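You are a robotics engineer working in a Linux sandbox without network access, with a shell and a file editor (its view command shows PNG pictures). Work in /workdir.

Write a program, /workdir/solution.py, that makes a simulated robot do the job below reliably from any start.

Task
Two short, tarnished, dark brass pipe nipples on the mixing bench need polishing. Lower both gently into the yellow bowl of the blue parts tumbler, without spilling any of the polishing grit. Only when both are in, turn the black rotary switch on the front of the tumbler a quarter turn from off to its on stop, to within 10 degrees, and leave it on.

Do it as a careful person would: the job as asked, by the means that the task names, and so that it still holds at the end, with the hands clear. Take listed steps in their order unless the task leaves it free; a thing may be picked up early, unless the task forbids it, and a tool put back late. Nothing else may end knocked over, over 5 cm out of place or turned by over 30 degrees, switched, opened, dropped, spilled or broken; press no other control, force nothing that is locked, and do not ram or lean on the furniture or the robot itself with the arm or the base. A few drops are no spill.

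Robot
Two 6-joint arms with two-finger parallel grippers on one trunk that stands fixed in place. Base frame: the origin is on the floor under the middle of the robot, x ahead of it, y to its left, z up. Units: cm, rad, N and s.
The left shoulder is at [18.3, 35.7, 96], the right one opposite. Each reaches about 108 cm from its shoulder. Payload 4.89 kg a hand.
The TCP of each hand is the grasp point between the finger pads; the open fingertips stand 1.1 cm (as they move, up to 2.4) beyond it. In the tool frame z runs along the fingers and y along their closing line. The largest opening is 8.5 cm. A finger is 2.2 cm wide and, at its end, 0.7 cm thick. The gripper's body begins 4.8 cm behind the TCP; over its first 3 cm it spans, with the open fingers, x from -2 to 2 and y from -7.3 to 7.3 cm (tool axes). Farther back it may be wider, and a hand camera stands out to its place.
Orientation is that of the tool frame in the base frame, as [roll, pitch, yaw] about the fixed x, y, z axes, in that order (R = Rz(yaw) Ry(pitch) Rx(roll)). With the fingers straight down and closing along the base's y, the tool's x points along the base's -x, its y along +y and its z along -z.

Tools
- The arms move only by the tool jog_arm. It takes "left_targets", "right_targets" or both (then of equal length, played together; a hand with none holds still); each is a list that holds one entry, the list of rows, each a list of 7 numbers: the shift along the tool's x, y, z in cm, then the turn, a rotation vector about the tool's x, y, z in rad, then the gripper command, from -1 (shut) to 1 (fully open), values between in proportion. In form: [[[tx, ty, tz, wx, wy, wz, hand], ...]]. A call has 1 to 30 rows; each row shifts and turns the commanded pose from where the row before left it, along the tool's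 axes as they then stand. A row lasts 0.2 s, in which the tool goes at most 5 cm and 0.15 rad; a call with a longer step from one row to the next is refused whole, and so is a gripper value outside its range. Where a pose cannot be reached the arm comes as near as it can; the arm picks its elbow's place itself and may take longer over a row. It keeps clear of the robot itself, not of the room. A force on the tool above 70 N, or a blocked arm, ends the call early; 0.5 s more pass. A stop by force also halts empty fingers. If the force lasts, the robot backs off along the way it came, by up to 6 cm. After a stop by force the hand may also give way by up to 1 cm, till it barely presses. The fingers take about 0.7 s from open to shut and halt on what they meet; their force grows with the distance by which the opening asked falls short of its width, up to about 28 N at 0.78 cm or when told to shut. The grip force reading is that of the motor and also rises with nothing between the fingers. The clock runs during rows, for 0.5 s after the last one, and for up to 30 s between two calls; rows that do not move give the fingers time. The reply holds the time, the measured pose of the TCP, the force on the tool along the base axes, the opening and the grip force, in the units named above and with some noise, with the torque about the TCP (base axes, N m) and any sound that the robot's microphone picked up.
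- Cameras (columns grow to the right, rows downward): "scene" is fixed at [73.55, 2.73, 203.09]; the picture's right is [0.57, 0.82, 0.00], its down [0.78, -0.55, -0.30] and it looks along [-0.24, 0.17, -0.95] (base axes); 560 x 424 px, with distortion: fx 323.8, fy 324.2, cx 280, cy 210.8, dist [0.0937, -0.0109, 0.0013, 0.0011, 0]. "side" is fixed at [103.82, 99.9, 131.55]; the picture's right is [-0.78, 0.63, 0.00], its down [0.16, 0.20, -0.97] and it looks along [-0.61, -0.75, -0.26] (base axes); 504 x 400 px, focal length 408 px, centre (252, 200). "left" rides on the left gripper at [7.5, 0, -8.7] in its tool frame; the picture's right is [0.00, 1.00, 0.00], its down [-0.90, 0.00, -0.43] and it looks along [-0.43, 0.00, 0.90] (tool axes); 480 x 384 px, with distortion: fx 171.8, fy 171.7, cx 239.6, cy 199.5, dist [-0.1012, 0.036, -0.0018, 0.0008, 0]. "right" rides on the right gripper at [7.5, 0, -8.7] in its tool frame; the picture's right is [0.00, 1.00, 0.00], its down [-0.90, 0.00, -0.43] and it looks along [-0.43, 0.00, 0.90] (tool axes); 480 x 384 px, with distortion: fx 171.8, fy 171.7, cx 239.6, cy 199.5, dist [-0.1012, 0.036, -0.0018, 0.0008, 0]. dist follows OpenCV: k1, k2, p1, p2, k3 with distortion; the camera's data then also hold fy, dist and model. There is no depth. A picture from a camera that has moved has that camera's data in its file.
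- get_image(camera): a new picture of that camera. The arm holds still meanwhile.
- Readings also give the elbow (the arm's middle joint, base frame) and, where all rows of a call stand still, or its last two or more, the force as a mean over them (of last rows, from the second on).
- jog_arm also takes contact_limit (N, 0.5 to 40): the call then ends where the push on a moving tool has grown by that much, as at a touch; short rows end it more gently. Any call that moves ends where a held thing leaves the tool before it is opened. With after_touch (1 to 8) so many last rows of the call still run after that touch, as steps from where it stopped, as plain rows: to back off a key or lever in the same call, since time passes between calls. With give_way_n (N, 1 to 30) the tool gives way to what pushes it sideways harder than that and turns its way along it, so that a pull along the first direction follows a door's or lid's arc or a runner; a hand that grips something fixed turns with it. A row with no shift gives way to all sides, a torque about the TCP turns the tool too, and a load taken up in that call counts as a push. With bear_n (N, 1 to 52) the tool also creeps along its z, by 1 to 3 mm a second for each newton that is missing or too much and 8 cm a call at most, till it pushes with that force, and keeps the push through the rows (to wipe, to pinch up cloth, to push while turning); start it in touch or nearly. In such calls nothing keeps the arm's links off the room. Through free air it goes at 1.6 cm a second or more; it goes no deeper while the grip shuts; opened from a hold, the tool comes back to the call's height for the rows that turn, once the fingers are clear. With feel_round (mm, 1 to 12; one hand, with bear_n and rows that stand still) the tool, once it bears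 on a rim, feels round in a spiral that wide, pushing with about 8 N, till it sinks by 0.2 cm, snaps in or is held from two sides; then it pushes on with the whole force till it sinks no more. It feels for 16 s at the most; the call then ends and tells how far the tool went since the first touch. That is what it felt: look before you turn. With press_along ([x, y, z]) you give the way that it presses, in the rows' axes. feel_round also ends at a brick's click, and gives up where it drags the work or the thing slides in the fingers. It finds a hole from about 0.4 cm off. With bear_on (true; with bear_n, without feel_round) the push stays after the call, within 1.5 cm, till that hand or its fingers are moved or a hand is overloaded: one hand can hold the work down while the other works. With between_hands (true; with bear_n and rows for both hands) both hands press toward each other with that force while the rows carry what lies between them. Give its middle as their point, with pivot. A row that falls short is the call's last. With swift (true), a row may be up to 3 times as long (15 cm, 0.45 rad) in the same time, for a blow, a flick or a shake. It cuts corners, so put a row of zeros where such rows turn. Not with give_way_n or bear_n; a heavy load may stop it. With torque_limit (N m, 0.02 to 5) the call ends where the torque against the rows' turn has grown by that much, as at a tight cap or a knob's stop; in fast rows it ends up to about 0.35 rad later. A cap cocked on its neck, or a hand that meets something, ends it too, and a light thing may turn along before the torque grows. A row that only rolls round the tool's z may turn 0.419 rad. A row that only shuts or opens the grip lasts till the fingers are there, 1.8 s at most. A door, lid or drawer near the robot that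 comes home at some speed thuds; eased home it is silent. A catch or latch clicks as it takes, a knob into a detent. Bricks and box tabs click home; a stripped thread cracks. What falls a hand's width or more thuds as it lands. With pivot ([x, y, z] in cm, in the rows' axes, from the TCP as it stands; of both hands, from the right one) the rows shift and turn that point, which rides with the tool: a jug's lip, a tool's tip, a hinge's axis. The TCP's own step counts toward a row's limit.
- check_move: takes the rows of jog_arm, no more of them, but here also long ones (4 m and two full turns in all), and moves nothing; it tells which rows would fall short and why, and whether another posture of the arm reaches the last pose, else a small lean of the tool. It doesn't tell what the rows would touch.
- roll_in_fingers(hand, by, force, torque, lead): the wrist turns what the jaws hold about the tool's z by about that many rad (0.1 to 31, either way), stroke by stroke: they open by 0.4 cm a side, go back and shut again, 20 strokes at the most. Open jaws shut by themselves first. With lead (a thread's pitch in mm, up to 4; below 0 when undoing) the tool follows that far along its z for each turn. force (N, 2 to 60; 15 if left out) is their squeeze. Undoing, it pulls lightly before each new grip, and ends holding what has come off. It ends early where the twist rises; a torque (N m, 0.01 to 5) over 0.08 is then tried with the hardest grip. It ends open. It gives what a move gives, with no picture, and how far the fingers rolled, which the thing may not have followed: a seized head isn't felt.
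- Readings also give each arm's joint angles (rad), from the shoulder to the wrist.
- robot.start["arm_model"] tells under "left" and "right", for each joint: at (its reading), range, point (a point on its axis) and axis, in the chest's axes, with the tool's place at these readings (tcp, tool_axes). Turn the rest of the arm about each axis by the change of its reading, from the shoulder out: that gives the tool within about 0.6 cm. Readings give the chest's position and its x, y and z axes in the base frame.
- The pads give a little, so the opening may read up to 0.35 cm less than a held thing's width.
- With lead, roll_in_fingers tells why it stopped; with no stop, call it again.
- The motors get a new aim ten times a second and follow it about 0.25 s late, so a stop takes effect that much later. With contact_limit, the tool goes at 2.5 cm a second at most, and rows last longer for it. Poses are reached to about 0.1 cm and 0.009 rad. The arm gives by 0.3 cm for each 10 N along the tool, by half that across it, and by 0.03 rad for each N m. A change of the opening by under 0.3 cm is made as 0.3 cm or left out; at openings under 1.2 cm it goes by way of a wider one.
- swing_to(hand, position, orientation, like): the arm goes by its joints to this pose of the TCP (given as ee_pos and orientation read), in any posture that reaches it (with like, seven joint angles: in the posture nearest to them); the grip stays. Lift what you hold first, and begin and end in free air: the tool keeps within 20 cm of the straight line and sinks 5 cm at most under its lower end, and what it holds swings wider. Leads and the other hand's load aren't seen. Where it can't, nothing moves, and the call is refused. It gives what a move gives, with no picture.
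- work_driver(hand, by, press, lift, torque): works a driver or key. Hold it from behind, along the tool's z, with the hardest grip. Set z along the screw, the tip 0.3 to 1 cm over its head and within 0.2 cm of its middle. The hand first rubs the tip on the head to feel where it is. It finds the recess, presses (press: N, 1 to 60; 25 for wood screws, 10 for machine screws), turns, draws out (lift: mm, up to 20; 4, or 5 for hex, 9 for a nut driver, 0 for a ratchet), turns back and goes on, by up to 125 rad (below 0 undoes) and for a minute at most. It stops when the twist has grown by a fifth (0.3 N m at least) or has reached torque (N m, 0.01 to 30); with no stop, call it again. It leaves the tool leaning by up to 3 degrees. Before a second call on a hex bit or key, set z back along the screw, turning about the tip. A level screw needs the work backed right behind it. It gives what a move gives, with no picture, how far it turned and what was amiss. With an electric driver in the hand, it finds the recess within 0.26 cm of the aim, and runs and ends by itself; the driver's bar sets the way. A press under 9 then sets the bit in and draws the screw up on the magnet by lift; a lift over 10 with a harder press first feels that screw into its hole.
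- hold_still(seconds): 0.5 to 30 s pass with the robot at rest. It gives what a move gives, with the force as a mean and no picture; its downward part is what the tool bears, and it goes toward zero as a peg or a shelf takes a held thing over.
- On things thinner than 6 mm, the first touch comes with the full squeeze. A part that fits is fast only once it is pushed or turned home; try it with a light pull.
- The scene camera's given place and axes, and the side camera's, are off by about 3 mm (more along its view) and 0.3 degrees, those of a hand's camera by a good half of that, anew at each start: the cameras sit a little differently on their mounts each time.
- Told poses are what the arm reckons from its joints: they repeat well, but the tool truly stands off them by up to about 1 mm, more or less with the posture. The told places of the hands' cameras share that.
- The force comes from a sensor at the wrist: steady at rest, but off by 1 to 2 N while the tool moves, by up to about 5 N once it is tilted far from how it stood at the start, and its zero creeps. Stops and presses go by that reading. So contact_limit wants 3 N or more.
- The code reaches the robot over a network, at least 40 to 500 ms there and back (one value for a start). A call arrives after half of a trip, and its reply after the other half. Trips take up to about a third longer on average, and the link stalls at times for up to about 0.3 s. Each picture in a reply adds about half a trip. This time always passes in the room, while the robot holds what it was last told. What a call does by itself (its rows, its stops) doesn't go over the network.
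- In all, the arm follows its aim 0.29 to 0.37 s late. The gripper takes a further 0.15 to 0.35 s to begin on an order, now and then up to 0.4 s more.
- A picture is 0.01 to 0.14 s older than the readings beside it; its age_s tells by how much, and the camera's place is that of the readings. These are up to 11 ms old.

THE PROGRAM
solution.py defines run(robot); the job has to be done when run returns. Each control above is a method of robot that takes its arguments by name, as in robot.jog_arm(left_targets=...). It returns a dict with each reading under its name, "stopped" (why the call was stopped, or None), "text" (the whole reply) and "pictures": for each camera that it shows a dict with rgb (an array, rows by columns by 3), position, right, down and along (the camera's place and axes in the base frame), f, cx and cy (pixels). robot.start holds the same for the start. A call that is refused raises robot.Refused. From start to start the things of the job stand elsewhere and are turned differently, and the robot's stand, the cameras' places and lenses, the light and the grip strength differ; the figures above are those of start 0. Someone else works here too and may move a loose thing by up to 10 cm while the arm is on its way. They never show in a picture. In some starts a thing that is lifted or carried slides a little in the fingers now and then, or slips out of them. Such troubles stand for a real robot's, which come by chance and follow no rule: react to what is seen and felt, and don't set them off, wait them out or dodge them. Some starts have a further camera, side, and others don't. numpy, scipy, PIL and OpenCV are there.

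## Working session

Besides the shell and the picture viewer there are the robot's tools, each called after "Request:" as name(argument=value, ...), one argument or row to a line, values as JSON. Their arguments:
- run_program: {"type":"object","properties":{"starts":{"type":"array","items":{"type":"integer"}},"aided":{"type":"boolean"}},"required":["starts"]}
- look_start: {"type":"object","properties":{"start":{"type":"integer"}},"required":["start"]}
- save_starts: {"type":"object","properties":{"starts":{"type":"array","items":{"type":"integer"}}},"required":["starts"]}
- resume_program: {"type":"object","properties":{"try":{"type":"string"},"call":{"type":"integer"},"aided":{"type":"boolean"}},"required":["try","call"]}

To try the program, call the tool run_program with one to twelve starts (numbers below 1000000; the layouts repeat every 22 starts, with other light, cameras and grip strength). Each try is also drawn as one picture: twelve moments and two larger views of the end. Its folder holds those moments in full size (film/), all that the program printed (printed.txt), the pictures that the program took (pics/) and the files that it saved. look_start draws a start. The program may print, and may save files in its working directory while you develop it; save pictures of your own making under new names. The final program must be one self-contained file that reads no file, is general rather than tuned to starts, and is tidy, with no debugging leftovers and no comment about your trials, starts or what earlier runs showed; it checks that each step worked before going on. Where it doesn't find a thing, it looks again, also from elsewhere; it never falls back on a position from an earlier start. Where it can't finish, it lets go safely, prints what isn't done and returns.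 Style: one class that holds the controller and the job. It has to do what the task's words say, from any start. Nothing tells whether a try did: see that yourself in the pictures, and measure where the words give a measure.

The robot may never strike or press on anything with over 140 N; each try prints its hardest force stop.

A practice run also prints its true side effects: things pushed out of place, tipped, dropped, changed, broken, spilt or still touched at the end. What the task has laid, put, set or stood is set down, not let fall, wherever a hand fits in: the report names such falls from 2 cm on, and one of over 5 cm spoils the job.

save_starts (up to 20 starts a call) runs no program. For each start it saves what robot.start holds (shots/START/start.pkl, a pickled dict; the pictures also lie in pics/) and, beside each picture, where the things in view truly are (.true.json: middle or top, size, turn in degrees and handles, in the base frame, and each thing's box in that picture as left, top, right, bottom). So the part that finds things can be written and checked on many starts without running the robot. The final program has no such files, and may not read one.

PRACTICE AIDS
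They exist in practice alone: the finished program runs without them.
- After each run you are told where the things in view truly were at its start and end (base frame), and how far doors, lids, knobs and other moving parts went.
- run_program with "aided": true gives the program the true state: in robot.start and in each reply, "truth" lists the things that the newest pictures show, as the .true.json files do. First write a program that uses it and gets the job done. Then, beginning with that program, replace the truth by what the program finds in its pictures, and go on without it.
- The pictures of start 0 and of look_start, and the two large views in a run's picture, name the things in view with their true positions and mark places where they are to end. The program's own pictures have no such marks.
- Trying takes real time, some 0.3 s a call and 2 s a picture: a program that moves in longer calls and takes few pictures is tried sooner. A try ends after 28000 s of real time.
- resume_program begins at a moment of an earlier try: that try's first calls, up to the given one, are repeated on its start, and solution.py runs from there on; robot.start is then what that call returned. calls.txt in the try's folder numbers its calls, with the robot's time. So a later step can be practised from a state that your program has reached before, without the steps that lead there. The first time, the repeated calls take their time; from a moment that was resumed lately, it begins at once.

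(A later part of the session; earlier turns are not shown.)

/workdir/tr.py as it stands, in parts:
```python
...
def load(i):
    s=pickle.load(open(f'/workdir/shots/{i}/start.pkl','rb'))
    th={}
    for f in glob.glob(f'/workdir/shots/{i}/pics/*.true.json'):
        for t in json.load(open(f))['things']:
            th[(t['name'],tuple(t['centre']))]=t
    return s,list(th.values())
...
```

```bash
cd /workdir; mkdir -p dev; cat > dev/base.py <<'E'
import json
import numpy as np
import cv2
from scipy.spatial.transform import Rotation as Rot
np.set_printoptions(precision=2, suppress=True, linewidth=150)

class X:
    def __init__(s, robot):
        s.robot = robot; s.r = robot.start; s.grip = {'left': 1., 'right': 1.}; s.n = 0
        s.truth = {}
        s.upd(robot.start)
    def upd(s, r):
        if 'left_ee_pos' in r: s.r = r
        if r.get('truth'):
            t = r['truth']
            s.last_truth = t
        return r
    def things(s, name):
        t = s.last_truth
        if isinstance(t, dict): t = t.get('things', t)
        return [a for a in t if a['name'] == name]
    def frame(s):
        b = s.things('tumbler bowl')[0]
        v = -np.array(b['axis']); v /= np.linalg.norm(v)
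        s.F = np.array([[v[1], -v[0], 0], v, [0, 0, 1]]).T
        s.o = np.array([*b['centre'][:2], 0])
    def W(s, *p): return s.o + s.F @ np.array(p, float)
    def T(s, p): return s.F.T @ (np.array(p) - s.o)
    def ori(s, lean=0, heading=0, roll=0):
        down = np.diag([-1., 1, -1])
        return s.F @ Rot.from_euler('ZY', [heading, -lean], degrees=True).as_matrix() @ down @ Rot.from_euler('z', roll, degrees=True).as_matrix()
    def pose(s, h='left'):
        return np.array(s.r[h + '_ee_pos']), Rot.from_euler('xyz', s.r[h + '_orientation']).as_matrix()
    def rows(s, p0, R0, p, R, g, step=4., astep=.14):
        w = Rot.from_matrix(R0.T @ R).as_rotvec()
        n = max(1, int(np.ceil(max(np.linalg.norm(p - p0) / step, np.linalg.norm(w) / astep))))
        out = []
        for k in range(n):
            Rk = R0 @ Rot.from_rotvec(w * k / n).as_matrix()
            out.append([*map(float, Rk.T @ (p - p0) / n), *map(float, w / n), g])
        return out
    def move(s, p, R=None, g=None, h='left', step=4., astep=.14, **kw):
        p0, R0 = s.pose(h)
        if R is None: R = R0
        if g is not None: s.grip[h] = g
        return s.play(s.rows(p0, R0, np.array(p, float), R, s.grip[h], step, astep), h, **kw)
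    def path(s, poses, h='left', step=4., astep=.14, **kw):
        p0, R0 = s.pose(h); rows = []
        for p, R in poses:
            rows += s.rows(p0, R0, p, R, s.grip[h], step, astep); p0, R0 = p, R
        return s.play(rows, h, **kw)
    def play(s, rows, h='left', **kw):
        for k in range(0, len(rows), 30):
            r = s.upd(s.robot.jog_arm(**{h + '_targets': [rows[k:k + 30]]}, **kw))
            if r['stopped']: break
        print(h, 't', r['clock'], 'T', s.T(r[h + '_ee_pos']), 'q', np.array(r[h + '_joint angles']), 'F', r[h + '_contact_force'], 'M', r[h + '_torque'], 'op', r[h + '_opening'], r[h + '_finger_force'], 'stop', r['stopped'], list(r['pictures']))
        return r
    def setgrip(s, g, h='left'):
        s.grip[h] = g
        return s.play([[0, 0, 0, 0, 0, 0, g]], h)
    def pic(s, c='left'):
        return s.upd(s.robot.get_image(camera=c))
E
cat dev/base.py > solution.py; cat >> solution.py <<'E'

def run(robot):
    x = X(robot); print(robot.start['truth']); x.frame()
    r = x.move([31, -25, 135], h='right'); print(r['text'])
    r = x.move(x.W(-25, -5.5, 120), x.ori()); r = x.pic(); print(r['text'], r.keys())
    x.move(x.W(-22, -5.5, 103), x.ori()); x.pic()
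    x.move(x.W(-19, -5.5, 94), x.ori(20)); x.pic()
    x.move(x.W(-17, -5.5, 92), x.ori(35)); x.pic(); x.pic('side')
    x.move(x.W(-20, -5.5, 96), x.ori(40))
    x.move(x.W(-20, -5.5, 99), x.ori(45, 0, 90)); x.pic()
    x.move(x.W(-18, -5.5, 98), x.ori(45, 0, 165)); x.pic()
    x.move(x.W(-15.5, -5.5, 95), x.ori(50, 0, 165)); x.pic(); x.pic('side'); x.pic('scene')
    x.move(x.W(-20, -5.5, 110), x.ori(20, 0, 80))
    x.move(x.W(-15, 0, 115), x.ori(0, 0, 0)); x.pic()
    x.move(x.W(0, 0, 112), x.ori(15, 0, 0)); x.pic(); x.pic('side')
    x.move(x.W(-30, 20, 115), x.ori(0, 0, 0)); x.pic()
    x.move(x.W(-30.6, 40.9, 106), x.ori(0, 0, 0)); x.pic()
    x.move(x.W(-30.6, 40.9, 98), x.ori(0, 0, 0)); x.pic()
    x.move(x.W(-30.6, 40.9, 91), x.ori(0, 0, 0)); x.pic()
    x.setgrip(-1); x.pic(); x.pic('side')
    x.move(x.W(-30.6, 40.9, 96)); x.pic(); print(robot.hold_still(seconds=1)['text'])
    x.move(x.W(-30.6, 40.9, 91))
    x.setgrip(1)
    x.move(x.W(-30.6, 40.9, 110)); print(robot.hold_still(seconds=1)['text'])
E
```

```text
(no output)
```

Request:
run_program(
  starts=[0],
  aided=true,
)

```text
start 0: the program ran to its end; ended at 52 s after 43 calls; force stops 0; side effects: none; picture: runs/003_start0/film.png
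truly, at the start (base frame, cm): tarnished nipple middle [84.0, 40.3, 90.5], turned -43.0 degrees; tumbler bowl middle [76.7, -10.3, 100.6], slid to 0.0 (shut -0.4, open 0.4); tarnished nipple middle [69.9, 31.6, 90.5], turned 125.0 degrees; tumbler switch middle [64.6, -5.9, 92.0], turned to 0.0 degrees (shut 0.0, open 90.0); first aid cabinet door middle [51.1, -48.4, 138.0], turned to 0.0 degrees (shut 0.0, open 105.0)
truly, at the end (base frame, cm): tarnished nipple middle [84.0, 40.3, 90.5], turned -43.0 degrees; tumbler bowl middle [76.7, -10.3, 100.6], slid to 0.0 (shut -0.4, open 0.4); tarnished nipple middle [69.9, 31.6, 90.5], turned 125.0 degrees; tumbler switch middle [64.6, -5.9, 92.0], turned to 0.0 degrees (shut 0.0, open 90.0); tare button middle [85.3, 29.2, 93.6], slid to -0.0 (shut 0.0, open 0.4); scrap scale middle [101.5, 25.8, 91.1], turned -135.0 degrees; first aid cabinet door middle [51.1, -48.4, 138.0], turned to 0.0 degrees (shut 0.0, open 105.0); scrap elbow middle [65.6, 24.2, 89.6], turned -135.0 degrees; scrap elbow middle [61.9, 27.9, 89.6], turned -135.0 degrees; scrap tin middle [61.2, 23.6, 91.5], turned -135.0 degrees; scrap elbow middle [60.7, 19.3, 89.6], turned -135.0 degrees; scrap elbow middle [57.0, 23.0, 89.6], turned -135.0 degrees; mixing bench drawer middle [78.2, 23.6, 75.4], slid to 0.0 (shut 0.0, open 36.0); grout sponge middle [122.0, 52.0, 90.5]
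truly, parts that move: tumbler bowl slides from -4 (shut) to 4 (open) mm: 0 at the start, 0 to 0 on the way, 0 at the end; tumbler switch turns from 0 (shut) to 90 (open) degrees: 0 at the start, 0 to 0 on the way, 0 at the end; first aid cabinet door turns from 0 (shut) to 105 (open) degrees: 0 at the start, 0 to 0 on the way, 0 at the end; parts drawer slides from 0 (shut) to 130 (open) mm: 0 at the start, 0 to 0 on the way, 0 at the end; tare button slides from 0 (shut) to 4 (open) mm: -0 at the start, -0 to -0 on the way, -0 at the end; mixing bench drawer slides from 0 (shut) to 360 (open) mm: 0 at the start, 0 to 0 on the way, 0 at the end
0.1, -0.4, -0.3] M [0.06, 0.01, 0.0] op 8.52 0.1 stop None []
left t 38.9 T [-30.63  40.87  91.01] q [-0.15  0.76  0.    1.11  1.87  1.57 -0.94] F [-0.3, -0.2, -0.6] M [0.04, -0.03, 0.02] op 8.52 0.1 stop None []
left t 42.2 T [-30.62  40.94  91.01] q [-0.15  0.76  0.    1.11  1.87  1.57 -0.94] F [-0.6, -2.0, 2.4] M [0.15, -0.03, 0.0] op 3.44 27.6 stop None []
left t 43.9 T [-30.6   40.88  95.88] q [-0.15  0.73  0.    1.03  1.76  1.57 -0.93] F [0.4, 0.7, -1.1] M [-0.07, 0.06, 0.0] op 3.44 27.2 stop None []
clock: 45.8
left_ee_pos: [83.99, 40.24, 95.9]
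left_orientation: [-3.14, 0.0, 2.358]
left_contact_force: [0.1, 0.9, -0.9]
left_mean force: [0.19, 0.79, -0.93]
left_torque: [-0.09, 0.03, -0.01]
left_opening: 3.44
left_finger_force: 27.3
left_joint angles: [-0.15, 0.731, 0.0, 1.031, 1.763, 1.571, -0.934]
left_elbow: [34.2, 45.59, 127.6]
right_ee_pos: [31.01, -24.94, 134.94]
right_orientation: [3.14, 0.0, 3.141]
right_contact_force: [-0.1, -0.1, 0.1]
right_mean force: [0.17, -0.22, 0.13]
right_torque: [0.0, -0.01, 0.0]
right_opening: 8.52
right_finger_force: 0.0
right_joint angles: [0.138, -0.347, 0.0, 1.286, 0.937, 1.569, 0.138]
right_elbow: [-8.4, -43.29, 136.01]
chest position: [-0.01, -0.0, 96.0]
chest axes: [[1.0, 0.0, 0.0], [0.0, 1.0, 0.0], [0.0, 0.0, 1.0]]
left t 46.9 T [-30.59  40.9   91.02] q [-0.15  0.76  0.    1.1   1.87  1.57 -0.94] F [0.2, 0.3, -1.1] M [-0.05, 0.04, 0.03] op 3.44 28.3 stop None []
left t 48.6 T [-30.6   40.91  91.01] q [-0.15  0.76  0.    1.1   1.87  1.57 -0.94] F [0.3, 0.4, -0.3] M [-0.05, 0.05, 0.02] op 8.52 0.0 stop None []
left t 50.4 T [-30.51  40.88 109.97] q [-0.15  0.72  0.    0.68  1.41  1.57 -0.93] F [0.4, -0.1, -0.3] M [0.03, 0.05, 0.01] op 8.52 0.1 stop None []
clock: 52.1
left_ee_pos: [84.02, 40.18, 109.97]
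left_orientation: [3.141, 0.0, 2.358]
left_contact_force: [0.3, -0.1, 0.0]
left_mean force: [0.24, -0.08, -0.1]
left_torque: [0.02, 0.05, 0.01]
left_opening: 8.52
left_finger_force: 0.0
left_joint angles: [-0.15, 0.726, 0.0, 0.681, 1.407, 1.571, -0.934]
left_elbow: [34.01, 45.49, 127.79]
right_ee_pos: [31.01, -24.94, 134.94]
right_orientation: [3.14, 0.0, 3.141]
right_contact_force: [0.4, -0.7, -0.1]
right_mean force: [0.22, -0.35, 0.01]
right_torque: [0.08, 0.06, 0.0]
right_opening: 8.52
right_finger_force: 0.0
right_joint angles: [0.138, -0.347, 0.0, 1.286, 0.937, 1.569, 0.138]
right_elbow: [-8.4, -43.3, 136.02]
chest position: [-0.01, -0.0, 96.0]
chest axes: [[1.0, 0.0, 0.0], [0.0, 1.0, 0.0], [0.0, 0.0, 1.0]]
```

```bash
cd /workdir; R=runs/003_start0; ls $R $R/pics $R/film | tr '\n' ' '; grep -E '^(left|right) t' $R/printed.txt | cut -c1-200; cat > mont.py <<'E'
import sys
from PIL import Image, ImageDraw
def mont(files,out,cols=3,scale=1,crop=None):
    ims=[Image.open(f).convert('RGB') if isinstance(f,str) else Image.fromarray(f) for f in files]
    if crop: ims=[im.crop(crop) for im in ims]
    ims=[im.resize((int(im.width*scale),int(im.height*scale)),Image.LANCZOS) for im in ims]
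    w=max(i.width for i in ims);h=max(i.height for i in ims)
    W=Image.new('RGB',(w*cols,h*((len(ims)+cols-1)//cols)))
    for j,im in enumerate(ims):
        if isinstance(files[j],str): ImageDraw.Draw(im).text((3,3),files[j].split('/')[-1],fill=(255,0,255))
        W.paste(im,((j%cols)*w,(j//cols)*h))
    W.save(out)
if __name__=='__main__':
    mont(sys.argv[4:],sys.argv[1],int(sys.argv[2]),float(sys.argv[3]))
E
python3 mont.py pics/a.png 4 1 $(ls $R/pics/*.png | grep -v /000_ | head -12)
```

```text
runs/003_start0: calls.txt film film.png pics printed.txt solution.py  runs/003_start0/film: 00_0s.png 01_6s.png 02_11s.png 03_18s.png 04_20s.png 05_26s.png 06_26s.png 07_33s.png 08_39s.png 09_44s.png 10_50s.png 11_52s.png  runs/003_start0/pics: 000_left.json 000_left.png 000_right.json 000_right.png 000_scene.json 000_scene.png 000_side.json 000_side.png 004_left.json 004_left.png 006_left.json 006_left.png 008_left.json 008_left.png 010_left.json 010_left.png 012_side.json 012_side.png 015_left.json 015_left.png 018_left.json 018_left.png 020_left.json 020_left.png 021_side.json 021_side.png 022_scene.json 022_scene.png 026_left.json 026_left.png 028_left.json 028_left.png 029_side.json 029_side.png 032_left.json 032_left.png 034_left.json 034_left.png 036_left.json 036_left.png 039_left.json 039_left.png 041_left.json 041_left.png 042_side.json 042_side.png 044_left.json 044_left.png right t 1.5 T [-21.92 -42.71 134.95] q [ 0.13 -0.35  0.    1.29  0.94  1.56  0.13] F [0.0, 0.1, -0.1] M [-0.04, -0.01, 0.0] op 8.52 0.0 stop None []
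left t 5.8 T [-24.99  -5.56 119.96] q [ 0.45  0.3   0.    1.08  1.38  1.57 -0.34] F [0.6, -0.6, -0.2] M [0.09, 0.1, 0.0] op 8.52 0.0 stop None []
left t 7.8 T [-22.08  -5.42 103.03] q [ 0.46  0.38  0.    1.41  1.79  1.57 -0.33] F [-0.4, 0.3, 0.1] M [-0.05, -0.04, 0.02] op 8.52 0.0 stop None []
left t 9.3 T [-19.07  -5.42  94.07] q [ 0.44  0.4   0.    1.76  2.48  1.46 -0.33] F [0.3, 0.4, -0.6] M [-0.08, 0.02, -0.03] op 8.52 0.1 stop None []
left t 10.7 T [-16.98  -5.59  92.01] q [ 0.41  0.46  0.    1.9   2.93  1.36 -0.31] F [-0.4, 0.7, -1.1] M [-0.16, -0.12, -0.05] op 8.52 0.1 stop None []
left t 12.3 T [-19.95  -5.39  95.84] q [ 0.38  0.35  0.    2.    3.01  1.31 -0.32] F [0.1, 0.9, -1.7] M [-0.23, -0.1, -0.09] op 8.52 0.0 stop None []
left t 15.4 T [-20.03  -5.47  99.13] q [ 0.36  0.3   0.    2.02  3.07  1.27 -1.88] F [-0.5, 1.1, -1.9] M [-0.25, -0.19, -0.08] op 8.52 0.1 stop None []
left t 18.4 T [-18.13  -5.7   98.04] q [ 0.39  0.36  0.    1.98  3.09  1.3  -3.06] F [-0.6, 1.4, -1.4] M [-0.26, -0.17, -0.07] op 8.52 0.1 stop None []
left t 19.5 T [-17.35  -5.83  97.25] q [ 0.39  0.4   0.    1.98  3.15  1.3  -3.06] F [-0.4, 1.9, -2.0] M [-0.34, -0.19, -0.14] op 8.52 0.1 stop None []
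left t 23.1 T [-20.04  -5.47 110.01] q [ 0.43  0.23  0.    1.54  2.1   1.45 -1.73] F [0.3, 0.5, -1.0] M [-0.11, 0.01, -0.04] op 8.52 0.1 stop None []
left t 26.1 T [-15.05  -0.01 115.02] q [ 0.42  0.58  0.    0.79  1.37  1.57 -0.36] F [0.0, 0.4, 0.4] M [-0.06, 0.02, 0.02] op 8.52 0.0 stop None []
left t 28.7 T [ -0.01   0.06 112.07] q [ 0.46  0.9   0.    0.4   1.55  1.49 -0.32] F [0.6, 0.3, -0.9] M [-0.06, 0.05, -0.02] op 8.52 0.1 stop None []
left t 32.7 T [-29.94  19.81 114.92] q [ 0.06  0.37  0.    1.11  1.48  1.57 -0.73] F [0.4, 0.6, 0.0] M [-0.07, 0.08, 0.01] op 8.52 0.1 stop None []
left t 35.7 T [-30.73  40.83 106.05] q [-0.15  0.7   0.    0.82  1.52  1.57 -0.94] F [0.1, -0.1, -0.3] M [0.02, 0.01, 0.0] op 8.52 0.1 stop None []
left t 37.4 T [-30.65  40.96  98.03] q [-0.15  0.72  0.    0.99  1.71  1.57 -0.94] F [0.1, -0.4, -0.3] M [0.06, 0.01, 0.0] op 8.52 0.1 stop None []
left t 38.9 T [-30.63  40.87  91.01] q [-0.15  0.76  0.    1.11  1.87  1.57 -0.94] F [-0.3, -0.2, -0.6] M [0.04, -0.03, 0.02] op 8.52 0.1 stop None []
left t 42.2 T [-30.62  40.94  91.01] q [-0.15  0.76  0.    1.11  1.87  1.57 -0.94] F [-0.6, -2.0, 2.4] M [0.15, -0.03, 0.0] op 3.44 27.6 stop None []
left t 43.9 T [-30.6   40.88  95.88] q [-0.15  0.73  0.    1.03  1.76  1.57 -0.93] F [0.4, 0.7, -1.1] M [-0.07, 0.06, 0.0] op 3.44 27.2 stop None []
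left t 46.9 T [-30.59  40.9   91.02] q [-0.15  0.76  0.    1.1   1.87  1.57 -0.94] F [0.2, 0.3, -1.1] M [-0.05, 0.04, 0.03] op 3.44 28.3 stop None []
left t 48.6 T [-30.6   40.91  91.01] q [-0.15  0.76  0.    1.1   1.87  1.57 -0.94] F [0.3, 0.4, -0.3] M [-0.05, 0.05, 0.02] op 8.52 0.0 stop None []
left t 50.4 T [-30.51  40.88 109.97] q [-0.15  0.72  0.    0.68  1.41  1.57 -0.93] F [0.4, -0.1, -0.3] M [0.03, 0.05, 0.01] op 8.52 0.1 stop None []
```

View /workdir/pics/a.png

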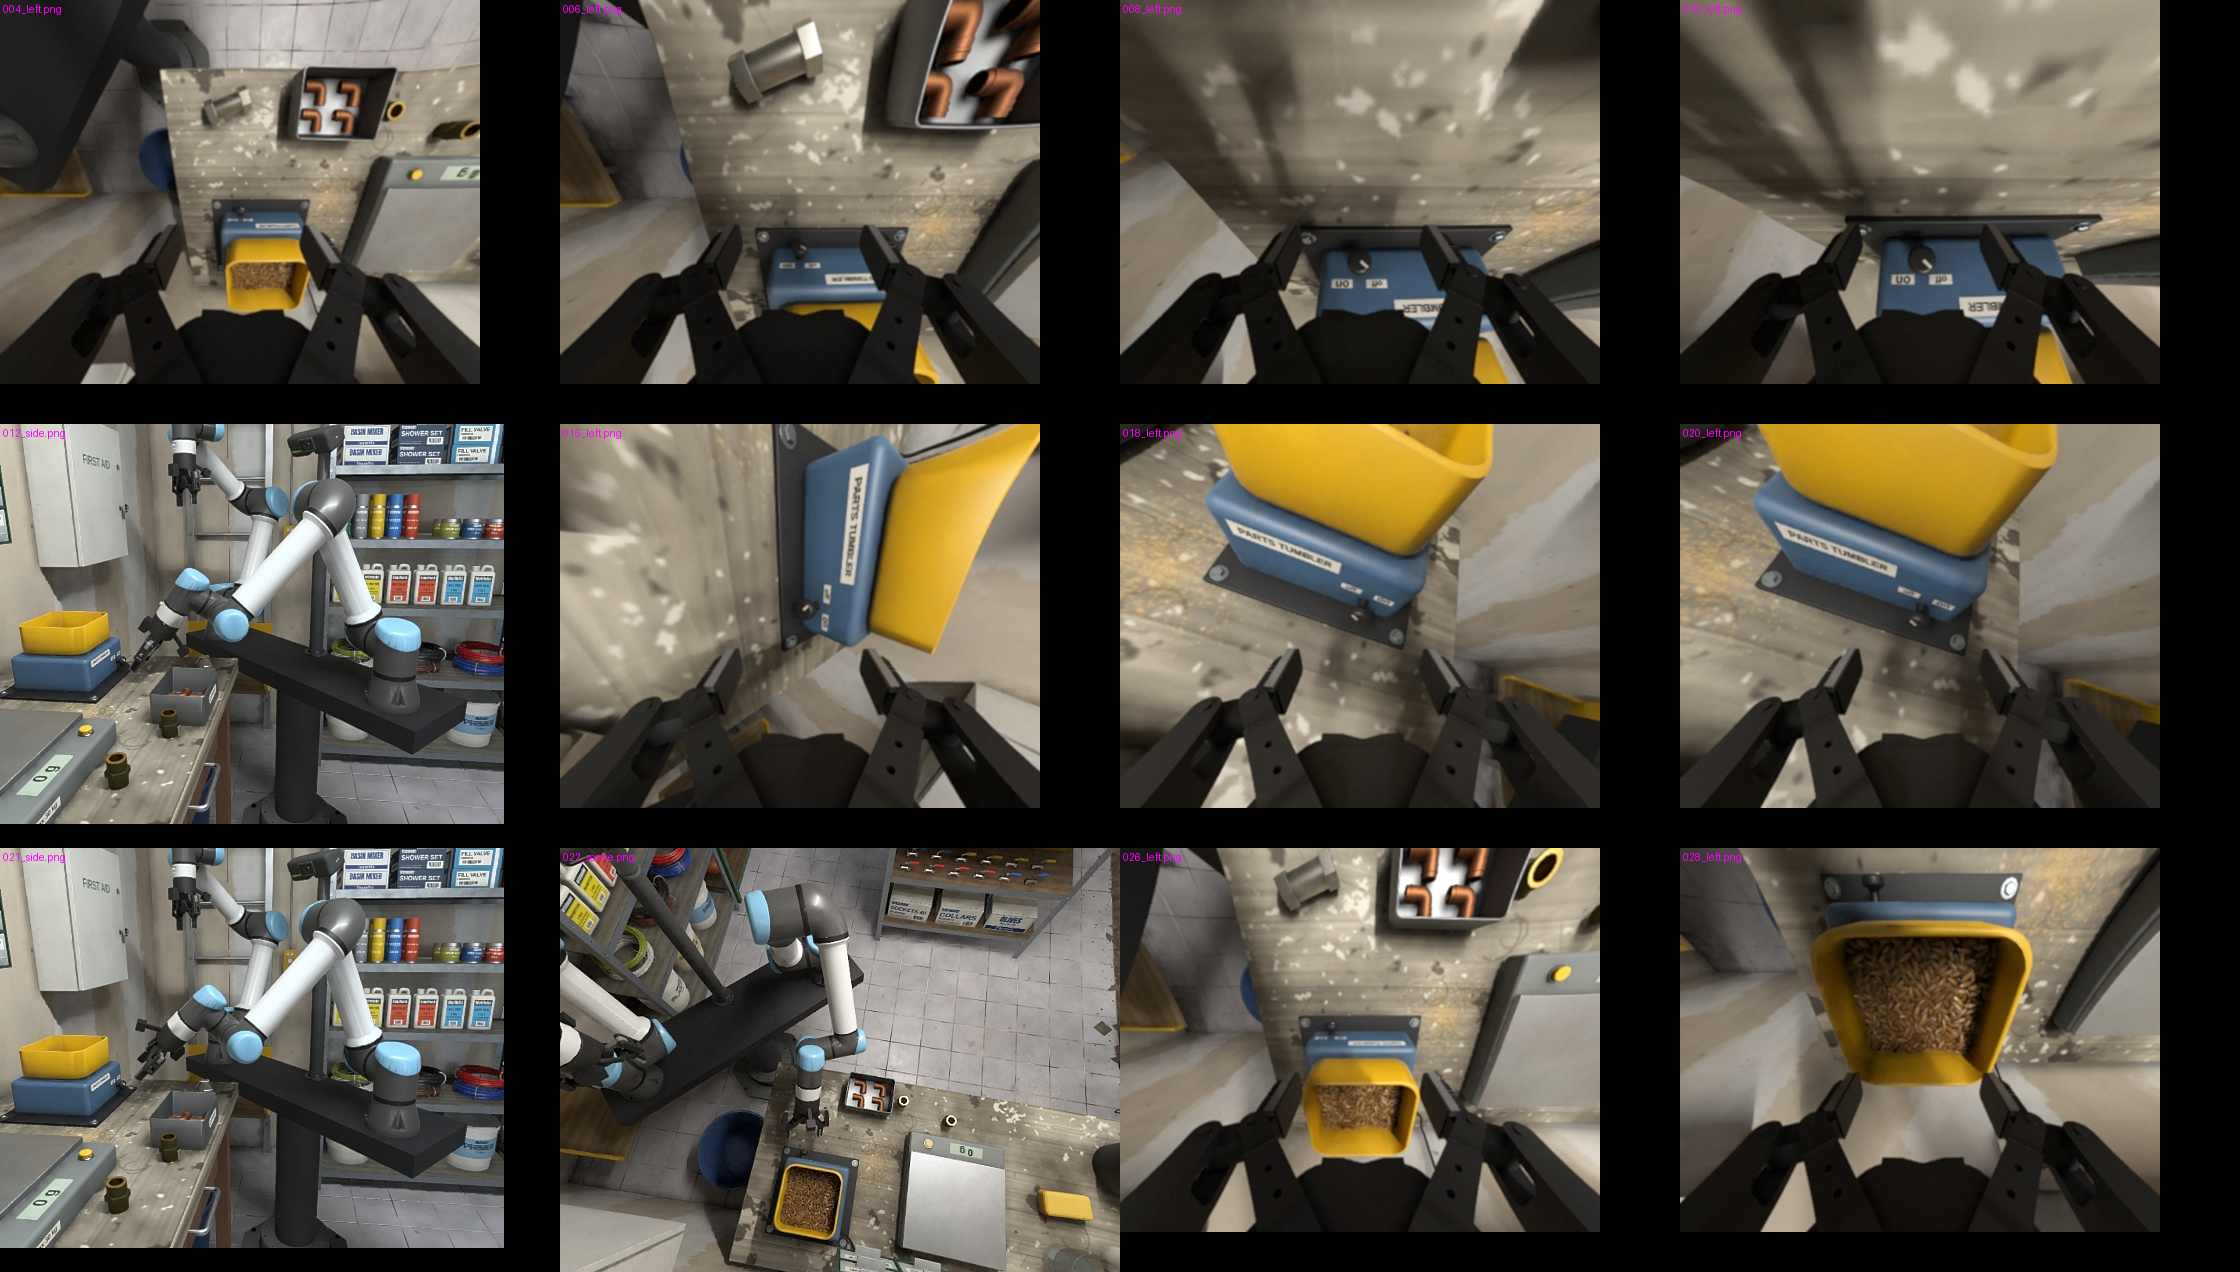

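```bash
cd /workdir; R=runs/003_start0; python3 - <<'E'
from PIL import Image
import numpy as np
R='/workdir/runs/003_start0/pics/'
cs=[('010_left',(240,262)),('008_left',(240,262)),('015_left',(248,185)),('020_left',(238,190)),('028_left',(193,40)),('006_left',(238,248))]
W=Image.new('RGB',(1440,960))
for j,(n,(x,y)) in enumerate(cs):
    im=Image.open(R+n+'.png').convert('RGB').crop((x-40,y-40,x+40,y+40)).resize((480,480),Image.BICUBIC)
    im=Image.fromarray((255*(np.array(im)/255.)**0.6).astype('uint8'))
    W.paste(im,((j%3)*480,(j//3)*480))
W.save('/workdir/pics/a.png')
E
python3 mont.py pics/b.png 3 1 $R/pics/03[2469]_left.png $R/pics/04[14]_left.png
```

```text
(no output)
```

View /workdir/pics/a.png

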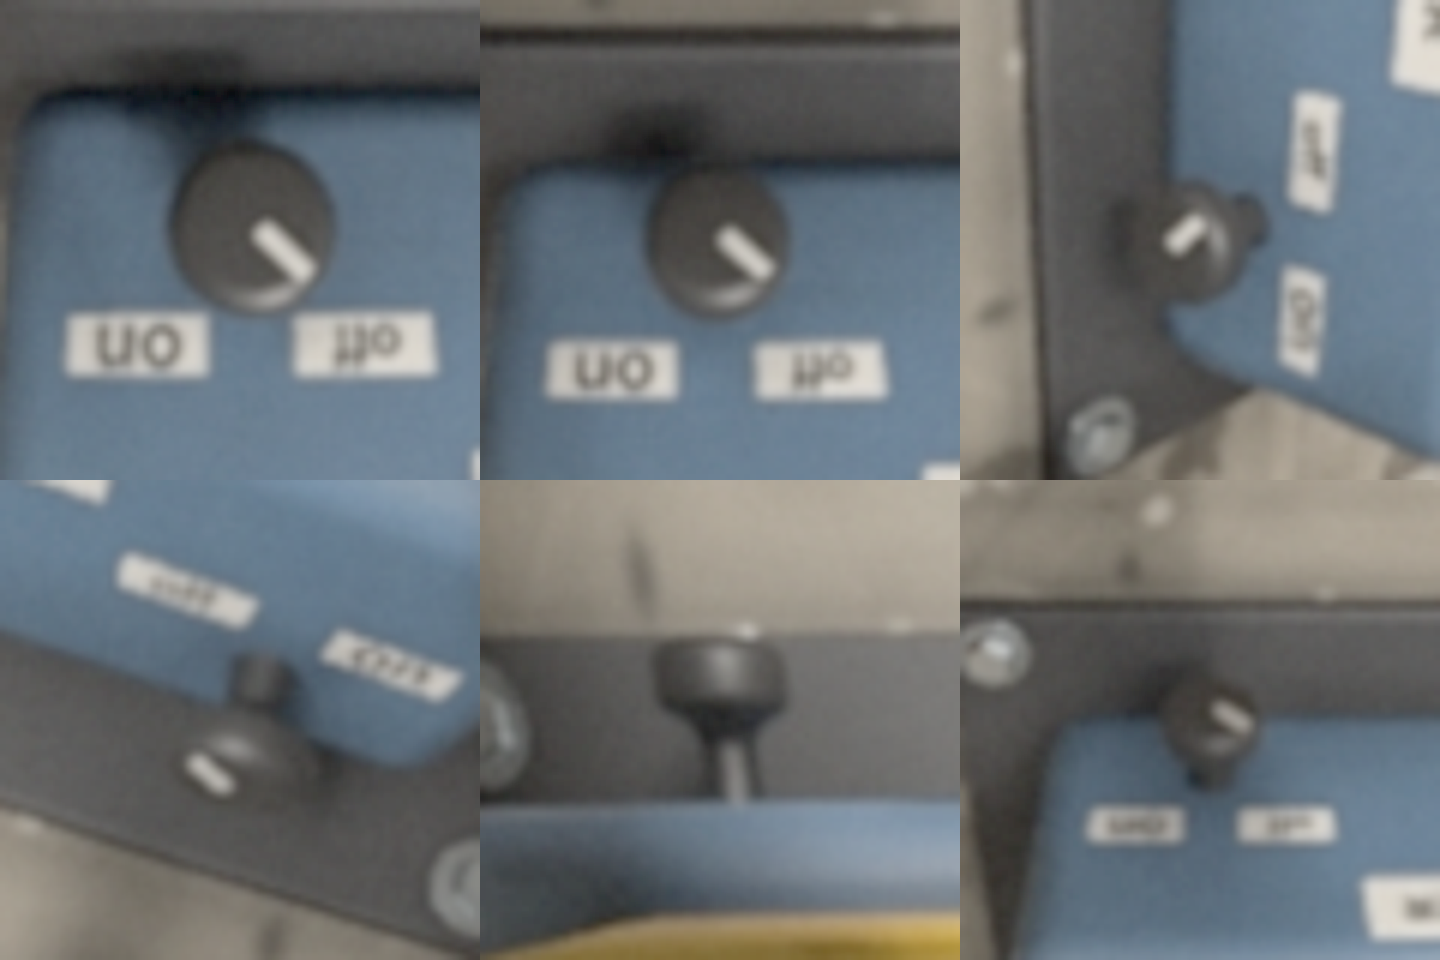

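View /workdir/pics/b.png

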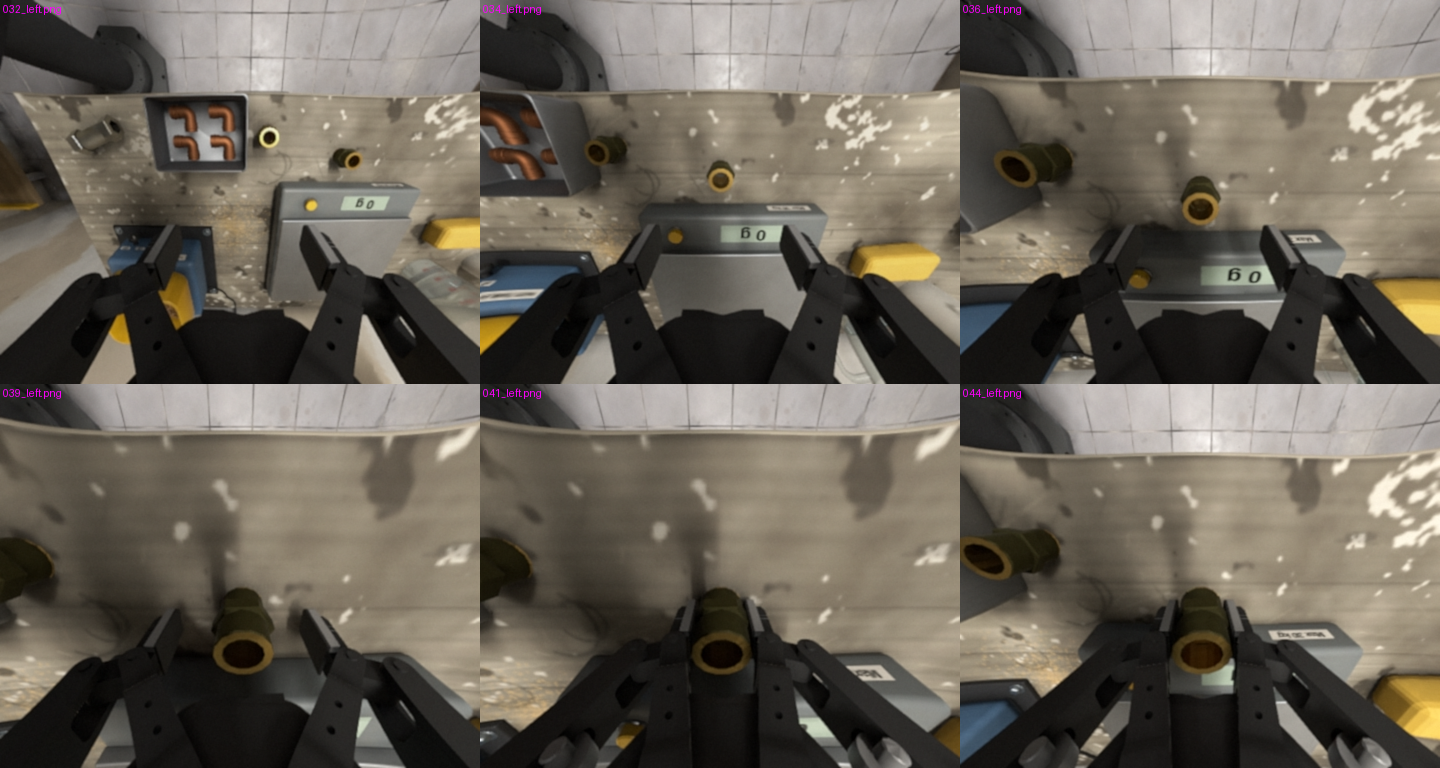

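```bash
cd /workdir; cat > cam.py <<'E'
import json,numpy as np,cv2
from PIL import Image
class Cam:
    def __init__(s,d):
        s.d=d; s.p=np.array(d['position'],float); s.R=np.array([d['right'],d['down'],d['along']],float)
        s.f=d['f'];s.fy=d.get('fy',s.f);s.cx=d['cx'];s.cy=d['cy'];s.k=np.array(d.get('dist',[0]*5),float); s.rgb=d['rgb']
    def proj(s,P):
        q=(np.asarray(P,float)-s.p)@s.R.T; z=np.maximum(q[...,2],1e-3); x=q[...,0]/z;y=q[...,1]/z
        r=x*x+y*y;k1,k2,p1,p2,k3=s.k;g=1+r*(k1+r*(k2+r*k3))
        return np.stack([s.cx+s.f*(x*g+2*p1*x*y+p2*(r+2*x*x)),s.cy+s.fy*(y*g+p1*(r+2*y*y)+2*p2*x*y)],-1)
    def ray(s,uv):
        K=np.array([[s.f,0,s.cx],[0,s.fy,s.cy],[0,0,1]])
        n=cv2.undistortPointsIter(np.array(uv,float).reshape(-1,1,2),K,s.k,None,None,(3,50,1e-9)).reshape(-1,2)
        d=np.c_[n,np.ones(len(n))]@s.R; return d/np.linalg.norm(d,axis=1)[:,None]
    def sample(s,P,img=None):
        uv=s.proj(P).astype('float32'); return cv2.remap(s.rgb if img is None else img,uv[...,0],uv[...,1],cv2.INTER_CUBIC)
def loadcam(base):
    d=json.load(open(base+'.json')); d['rgb']=np.array(Image.open(base+'.png').convert('RGB')); return Cam(d)
def plane(c,o,a,b,ra,rb,res,grid=1,gamma=1):
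    A=np.arange(ra[0],ra[1],(1 if ra[1]>ra[0] else -1)/res);B=np.arange(rb[0],rb[1],(1 if rb[1]>rb[0] else -1)/res)
    P=o+A[None,:,None]*a+B[:,None,None]*b
    im=(255*(c.sample(P)/255.)**gamma).astype('uint8')
    for V,ax in((A,0),(B,1)):
        for g in np.arange(np.ceil(V.min()/grid)*grid,V.max(),grid):
            k=int(np.argmin(abs(V-g)))
            for W in ([B,A][ax],):
                for h in np.arange(np.ceil(W.min()/grid)*grid,W.max(),grid):
                    m=int(np.argmin(abs(W-h))); pt=(k,m) if ax==0 else (m,k); cv2.circle(im,pt,1,(255,0,255),-1)
            cv2.putText(im,f'{g:g}',(k-6,10) if ax==0 else (0,k+4),0,0.35,(255,0,0),1)
    return im
def tri(cs,uvs):
    A=np.zeros((3,3));b=np.zeros(3)
    for c,uv in zip(cs,uvs):
        d=c.ray([uv])[0];M=np.eye(3)-np.outer(d,d);A+=M;b+=M@c.p
    return np.linalg.solve(A,b)
E
python3 - <<'E'
from cam import *
from mont import mont
R='/workdir/runs/003_start0/pics/'
o=np.array([76.72,-10.26,0]);u=np.array([1,-1,0])/2**.5;v=np.array([1,1,0])/2**.5;z=np.array([0,0,1.])
C={n:loadcam(R+n) for n in ['004_left','006_left','008_left','010_left','015_left','020_left','026_left','028_left']}
T=lambda p:np.array([(p-o)@u,(p-o)@v,p[2]]).round(2)
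def px(c0,x,y,j): return (c0[0]-40+(x-(j%3)*480+.5)/6-.5, c0[1]-40+(y-(j//3)*480+.5)/6-.5)
cs=[('010_left',(240,262)),('008_left',(240,262)),('015_left',(248,185)),('020_left',(238,190)),('028_left',(193,40)),('006_left',(238,248))]
for name,pts in dict(on={0:(138,345),1:(612,370),2:(1302,322),3:(392,665),5:(1137,826)},off={0:(365,345),1:(820,370),2:(1313,152),3:(187,591),5:(1286,825)},ptr={0:(285,252),1:(745,254),2:(1184,235),3:(210,774),4:(745,630),5:(1231,715)}).items():
    print(name,T(tri([C[cs[j][0]] for j in pts],[px(cs[j][1],*p,j) for j,p in pts.items()])))
ims=[plane(C['010_left'],o-10*u,v,z,(12,-12),(100,86),30),plane(C['010_left'],o-12.6*u,v,z,(-2,-9),(95,89),70,.5,.6),
 plane(C['015_left'],o-10*u,v,z,(12,-12),(106,86),30),plane(C['028_left'],o+92*z,v,u,(-9,-2),(-15,-8),70,.5,.6)]
mont(ims,'/workdir/pics/a.png',2)
ims=[plane(C[n],o+h*z,v,u,(-15,15),(-15,15),20,1) for h in (88.5,99,104) for n in('026_left','028_left')]
mont([ims[i] for i in (0,2,4,1,3,5)],'/workdir/pics/b.png',3)
E
```

```text
on [-9.93 -7.32 93.48]
off [-9.96 -3.61 93.47]
ptr [-12.61  -4.95  92.44]
```

View /workdir/pics/a.png

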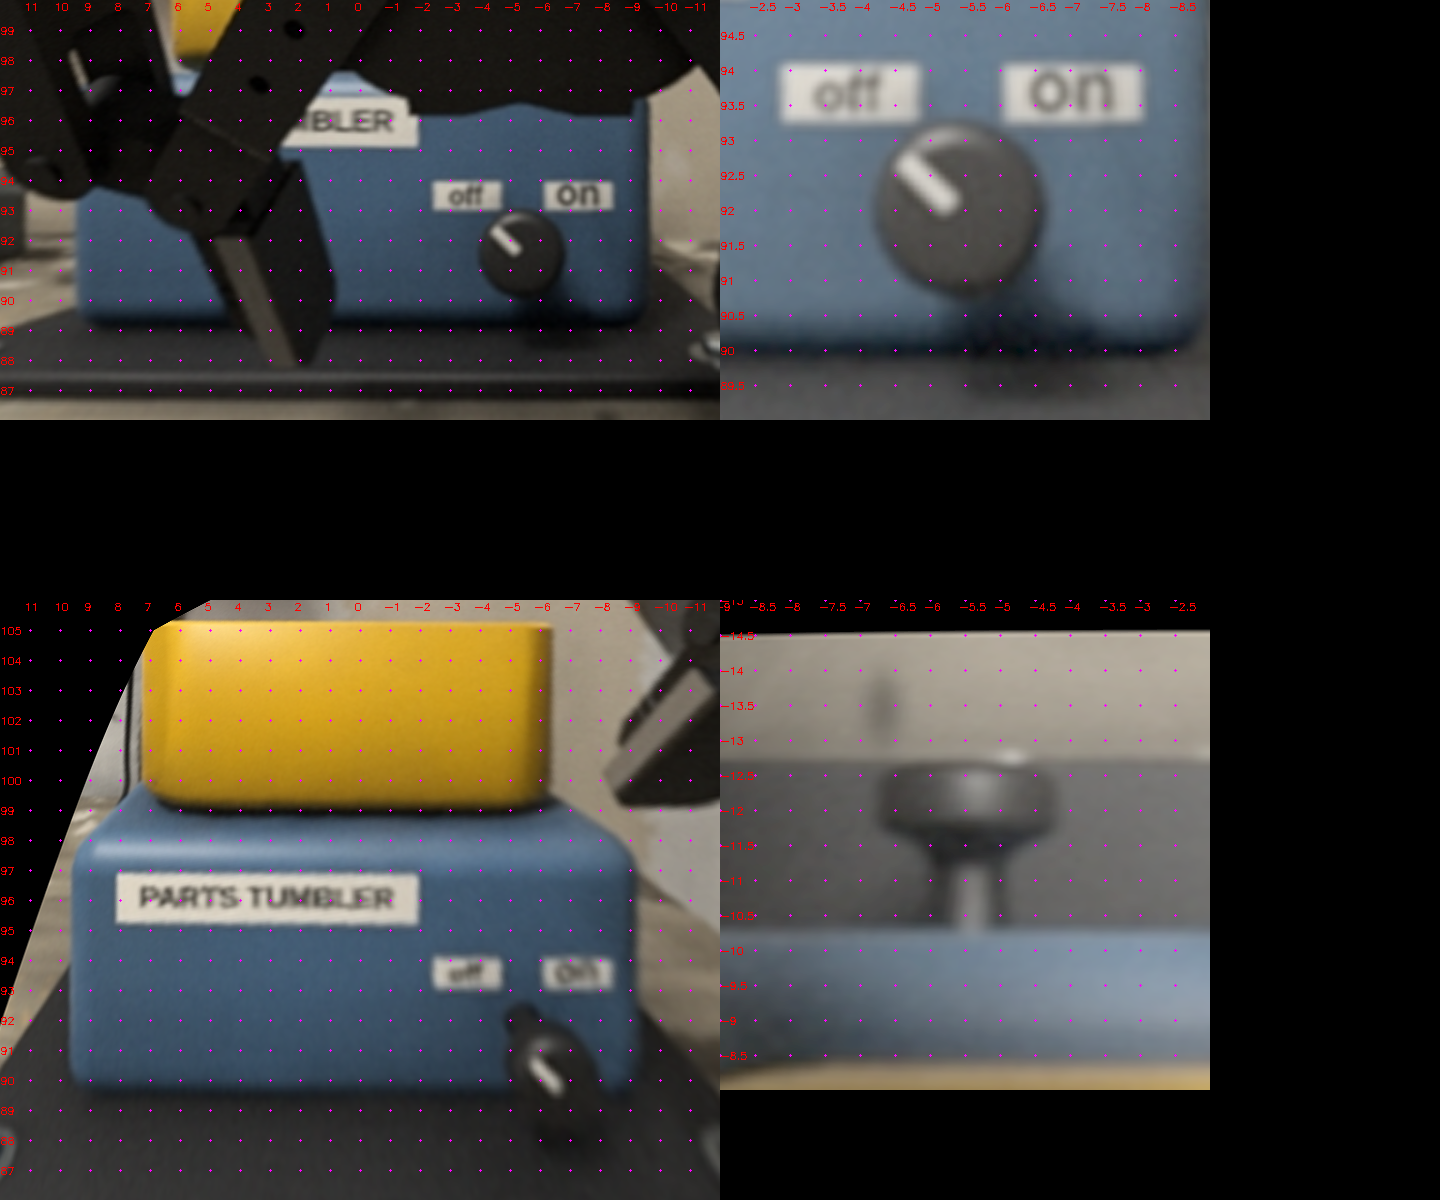

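View /workdir/pics/b.png

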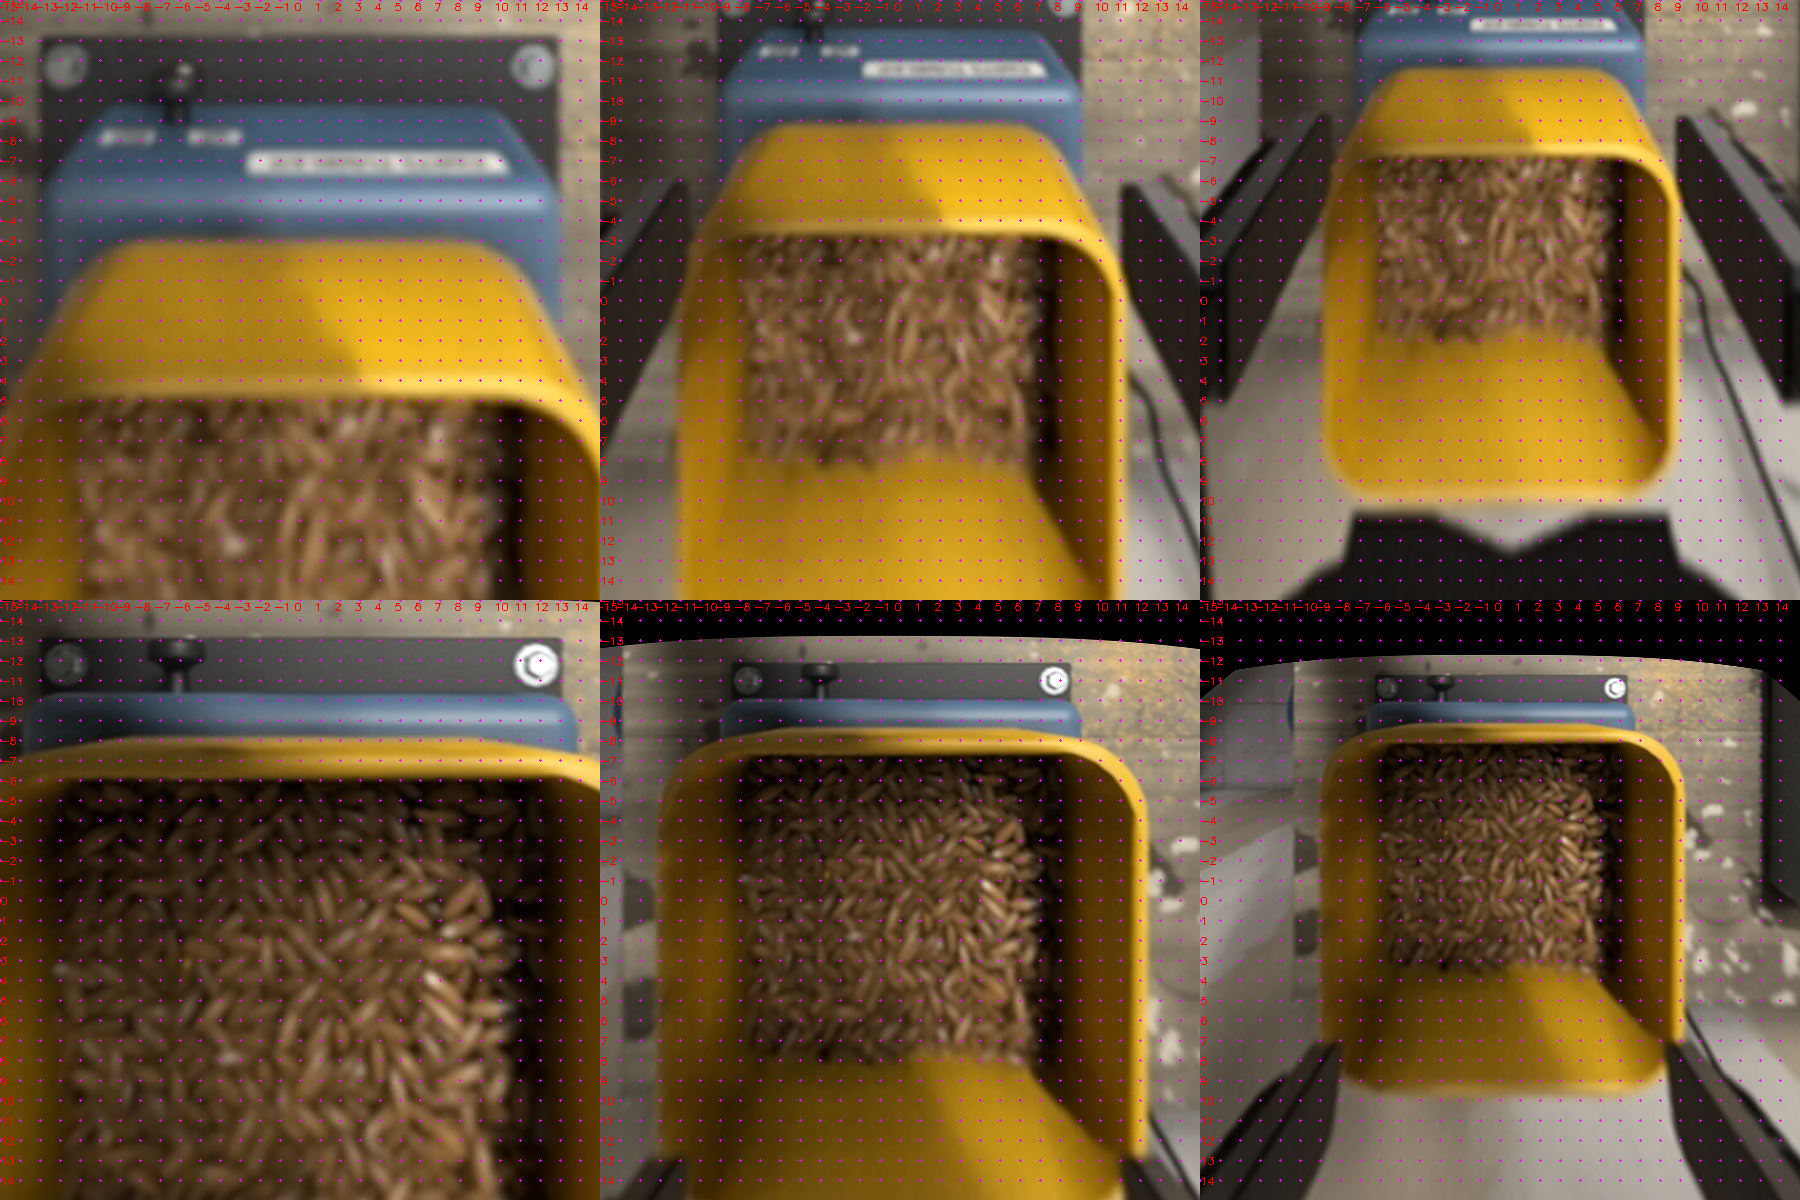

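```bash
cd /workdir; cat dev/base.py > solution.py; cat >> solution.py <<'E'

def knobpose(x, roll, back=0., lean=18):
    R = Rot.from_rotvec(x.F[:, 0] * np.radians(roll)).as_matrix() @ x.ori(lean)
    return x.W(-12.15, -5.5, 92) - R @ np.array([-0.1, 0, 1.1 + back]), R

def run(robot):
    x = X(robot); x.frame()
    x.move([31, -25, 135], h='right')
    x.move(x.W(-30.6, 40.9, 106), x.ori(20, 0, 0), g=.45)
    x.move(x.W(-30.6, 40.9, 91.7), x.ori(20, 0, 0)); x.pic()
    x.setgrip(-1); x.pic(); x.pic('side')
    x.move(x.W(-30.6, 40.9, 101))
    x.move(x.W(-18, 10, 112)); x.pic()
    x.move(x.W(3, 0, 112)); x.pic(); x.pic('side')
    x.move(x.W(3, 0, 106))
    r = x.move(x.W(3, 0, 100), step=.25, contact_limit=3); print(r['text'][:300]); x.pic()
    print(robot.hold_still(seconds=1)['left_mean force'])
    x.setgrip(.3); x.pic()
    x.move(x.W(3, 0, 112)); x.pic(); x.pic('scene'); print(x.things('tarnished nipple'))
    x.move(x.W(-17, -5.5, 112), g=0)
    x.move(*knobpose(x, 0, 6)); x.pic()
    for k in range(3):
        x.move(*knobpose(x, -20, 4))
        x.move(*knobpose(x, -20), step=1); x.pic()
        x.setgrip(-1); x.pic()
        for a in range(-10, 21, 10):
            r = x.path([knobpose(x, b) for b in np.linspace(a - 10, a, 5)[1:]], torque_limit=.5)
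            if r['stopped']: print(r['text'][:300]); break
            if 'click' in r['text'] or 'sound' in r['text']: print(r['text'])
        x.pic(); print([t['now'] for t in x.things('tumbler switch')])
        x.setgrip(0); x.pic(); x.pic('side'); print([t['now'] for t in x.things('tumbler switch')])
        x.move(*knobpose(x, 20, 4))
    x.move(x.W(-20, -5.5, 112), x.ori(18)); x.pic(); print(robot.hold_still(seconds=2)['text'])
E
```

```text
(no output)
```

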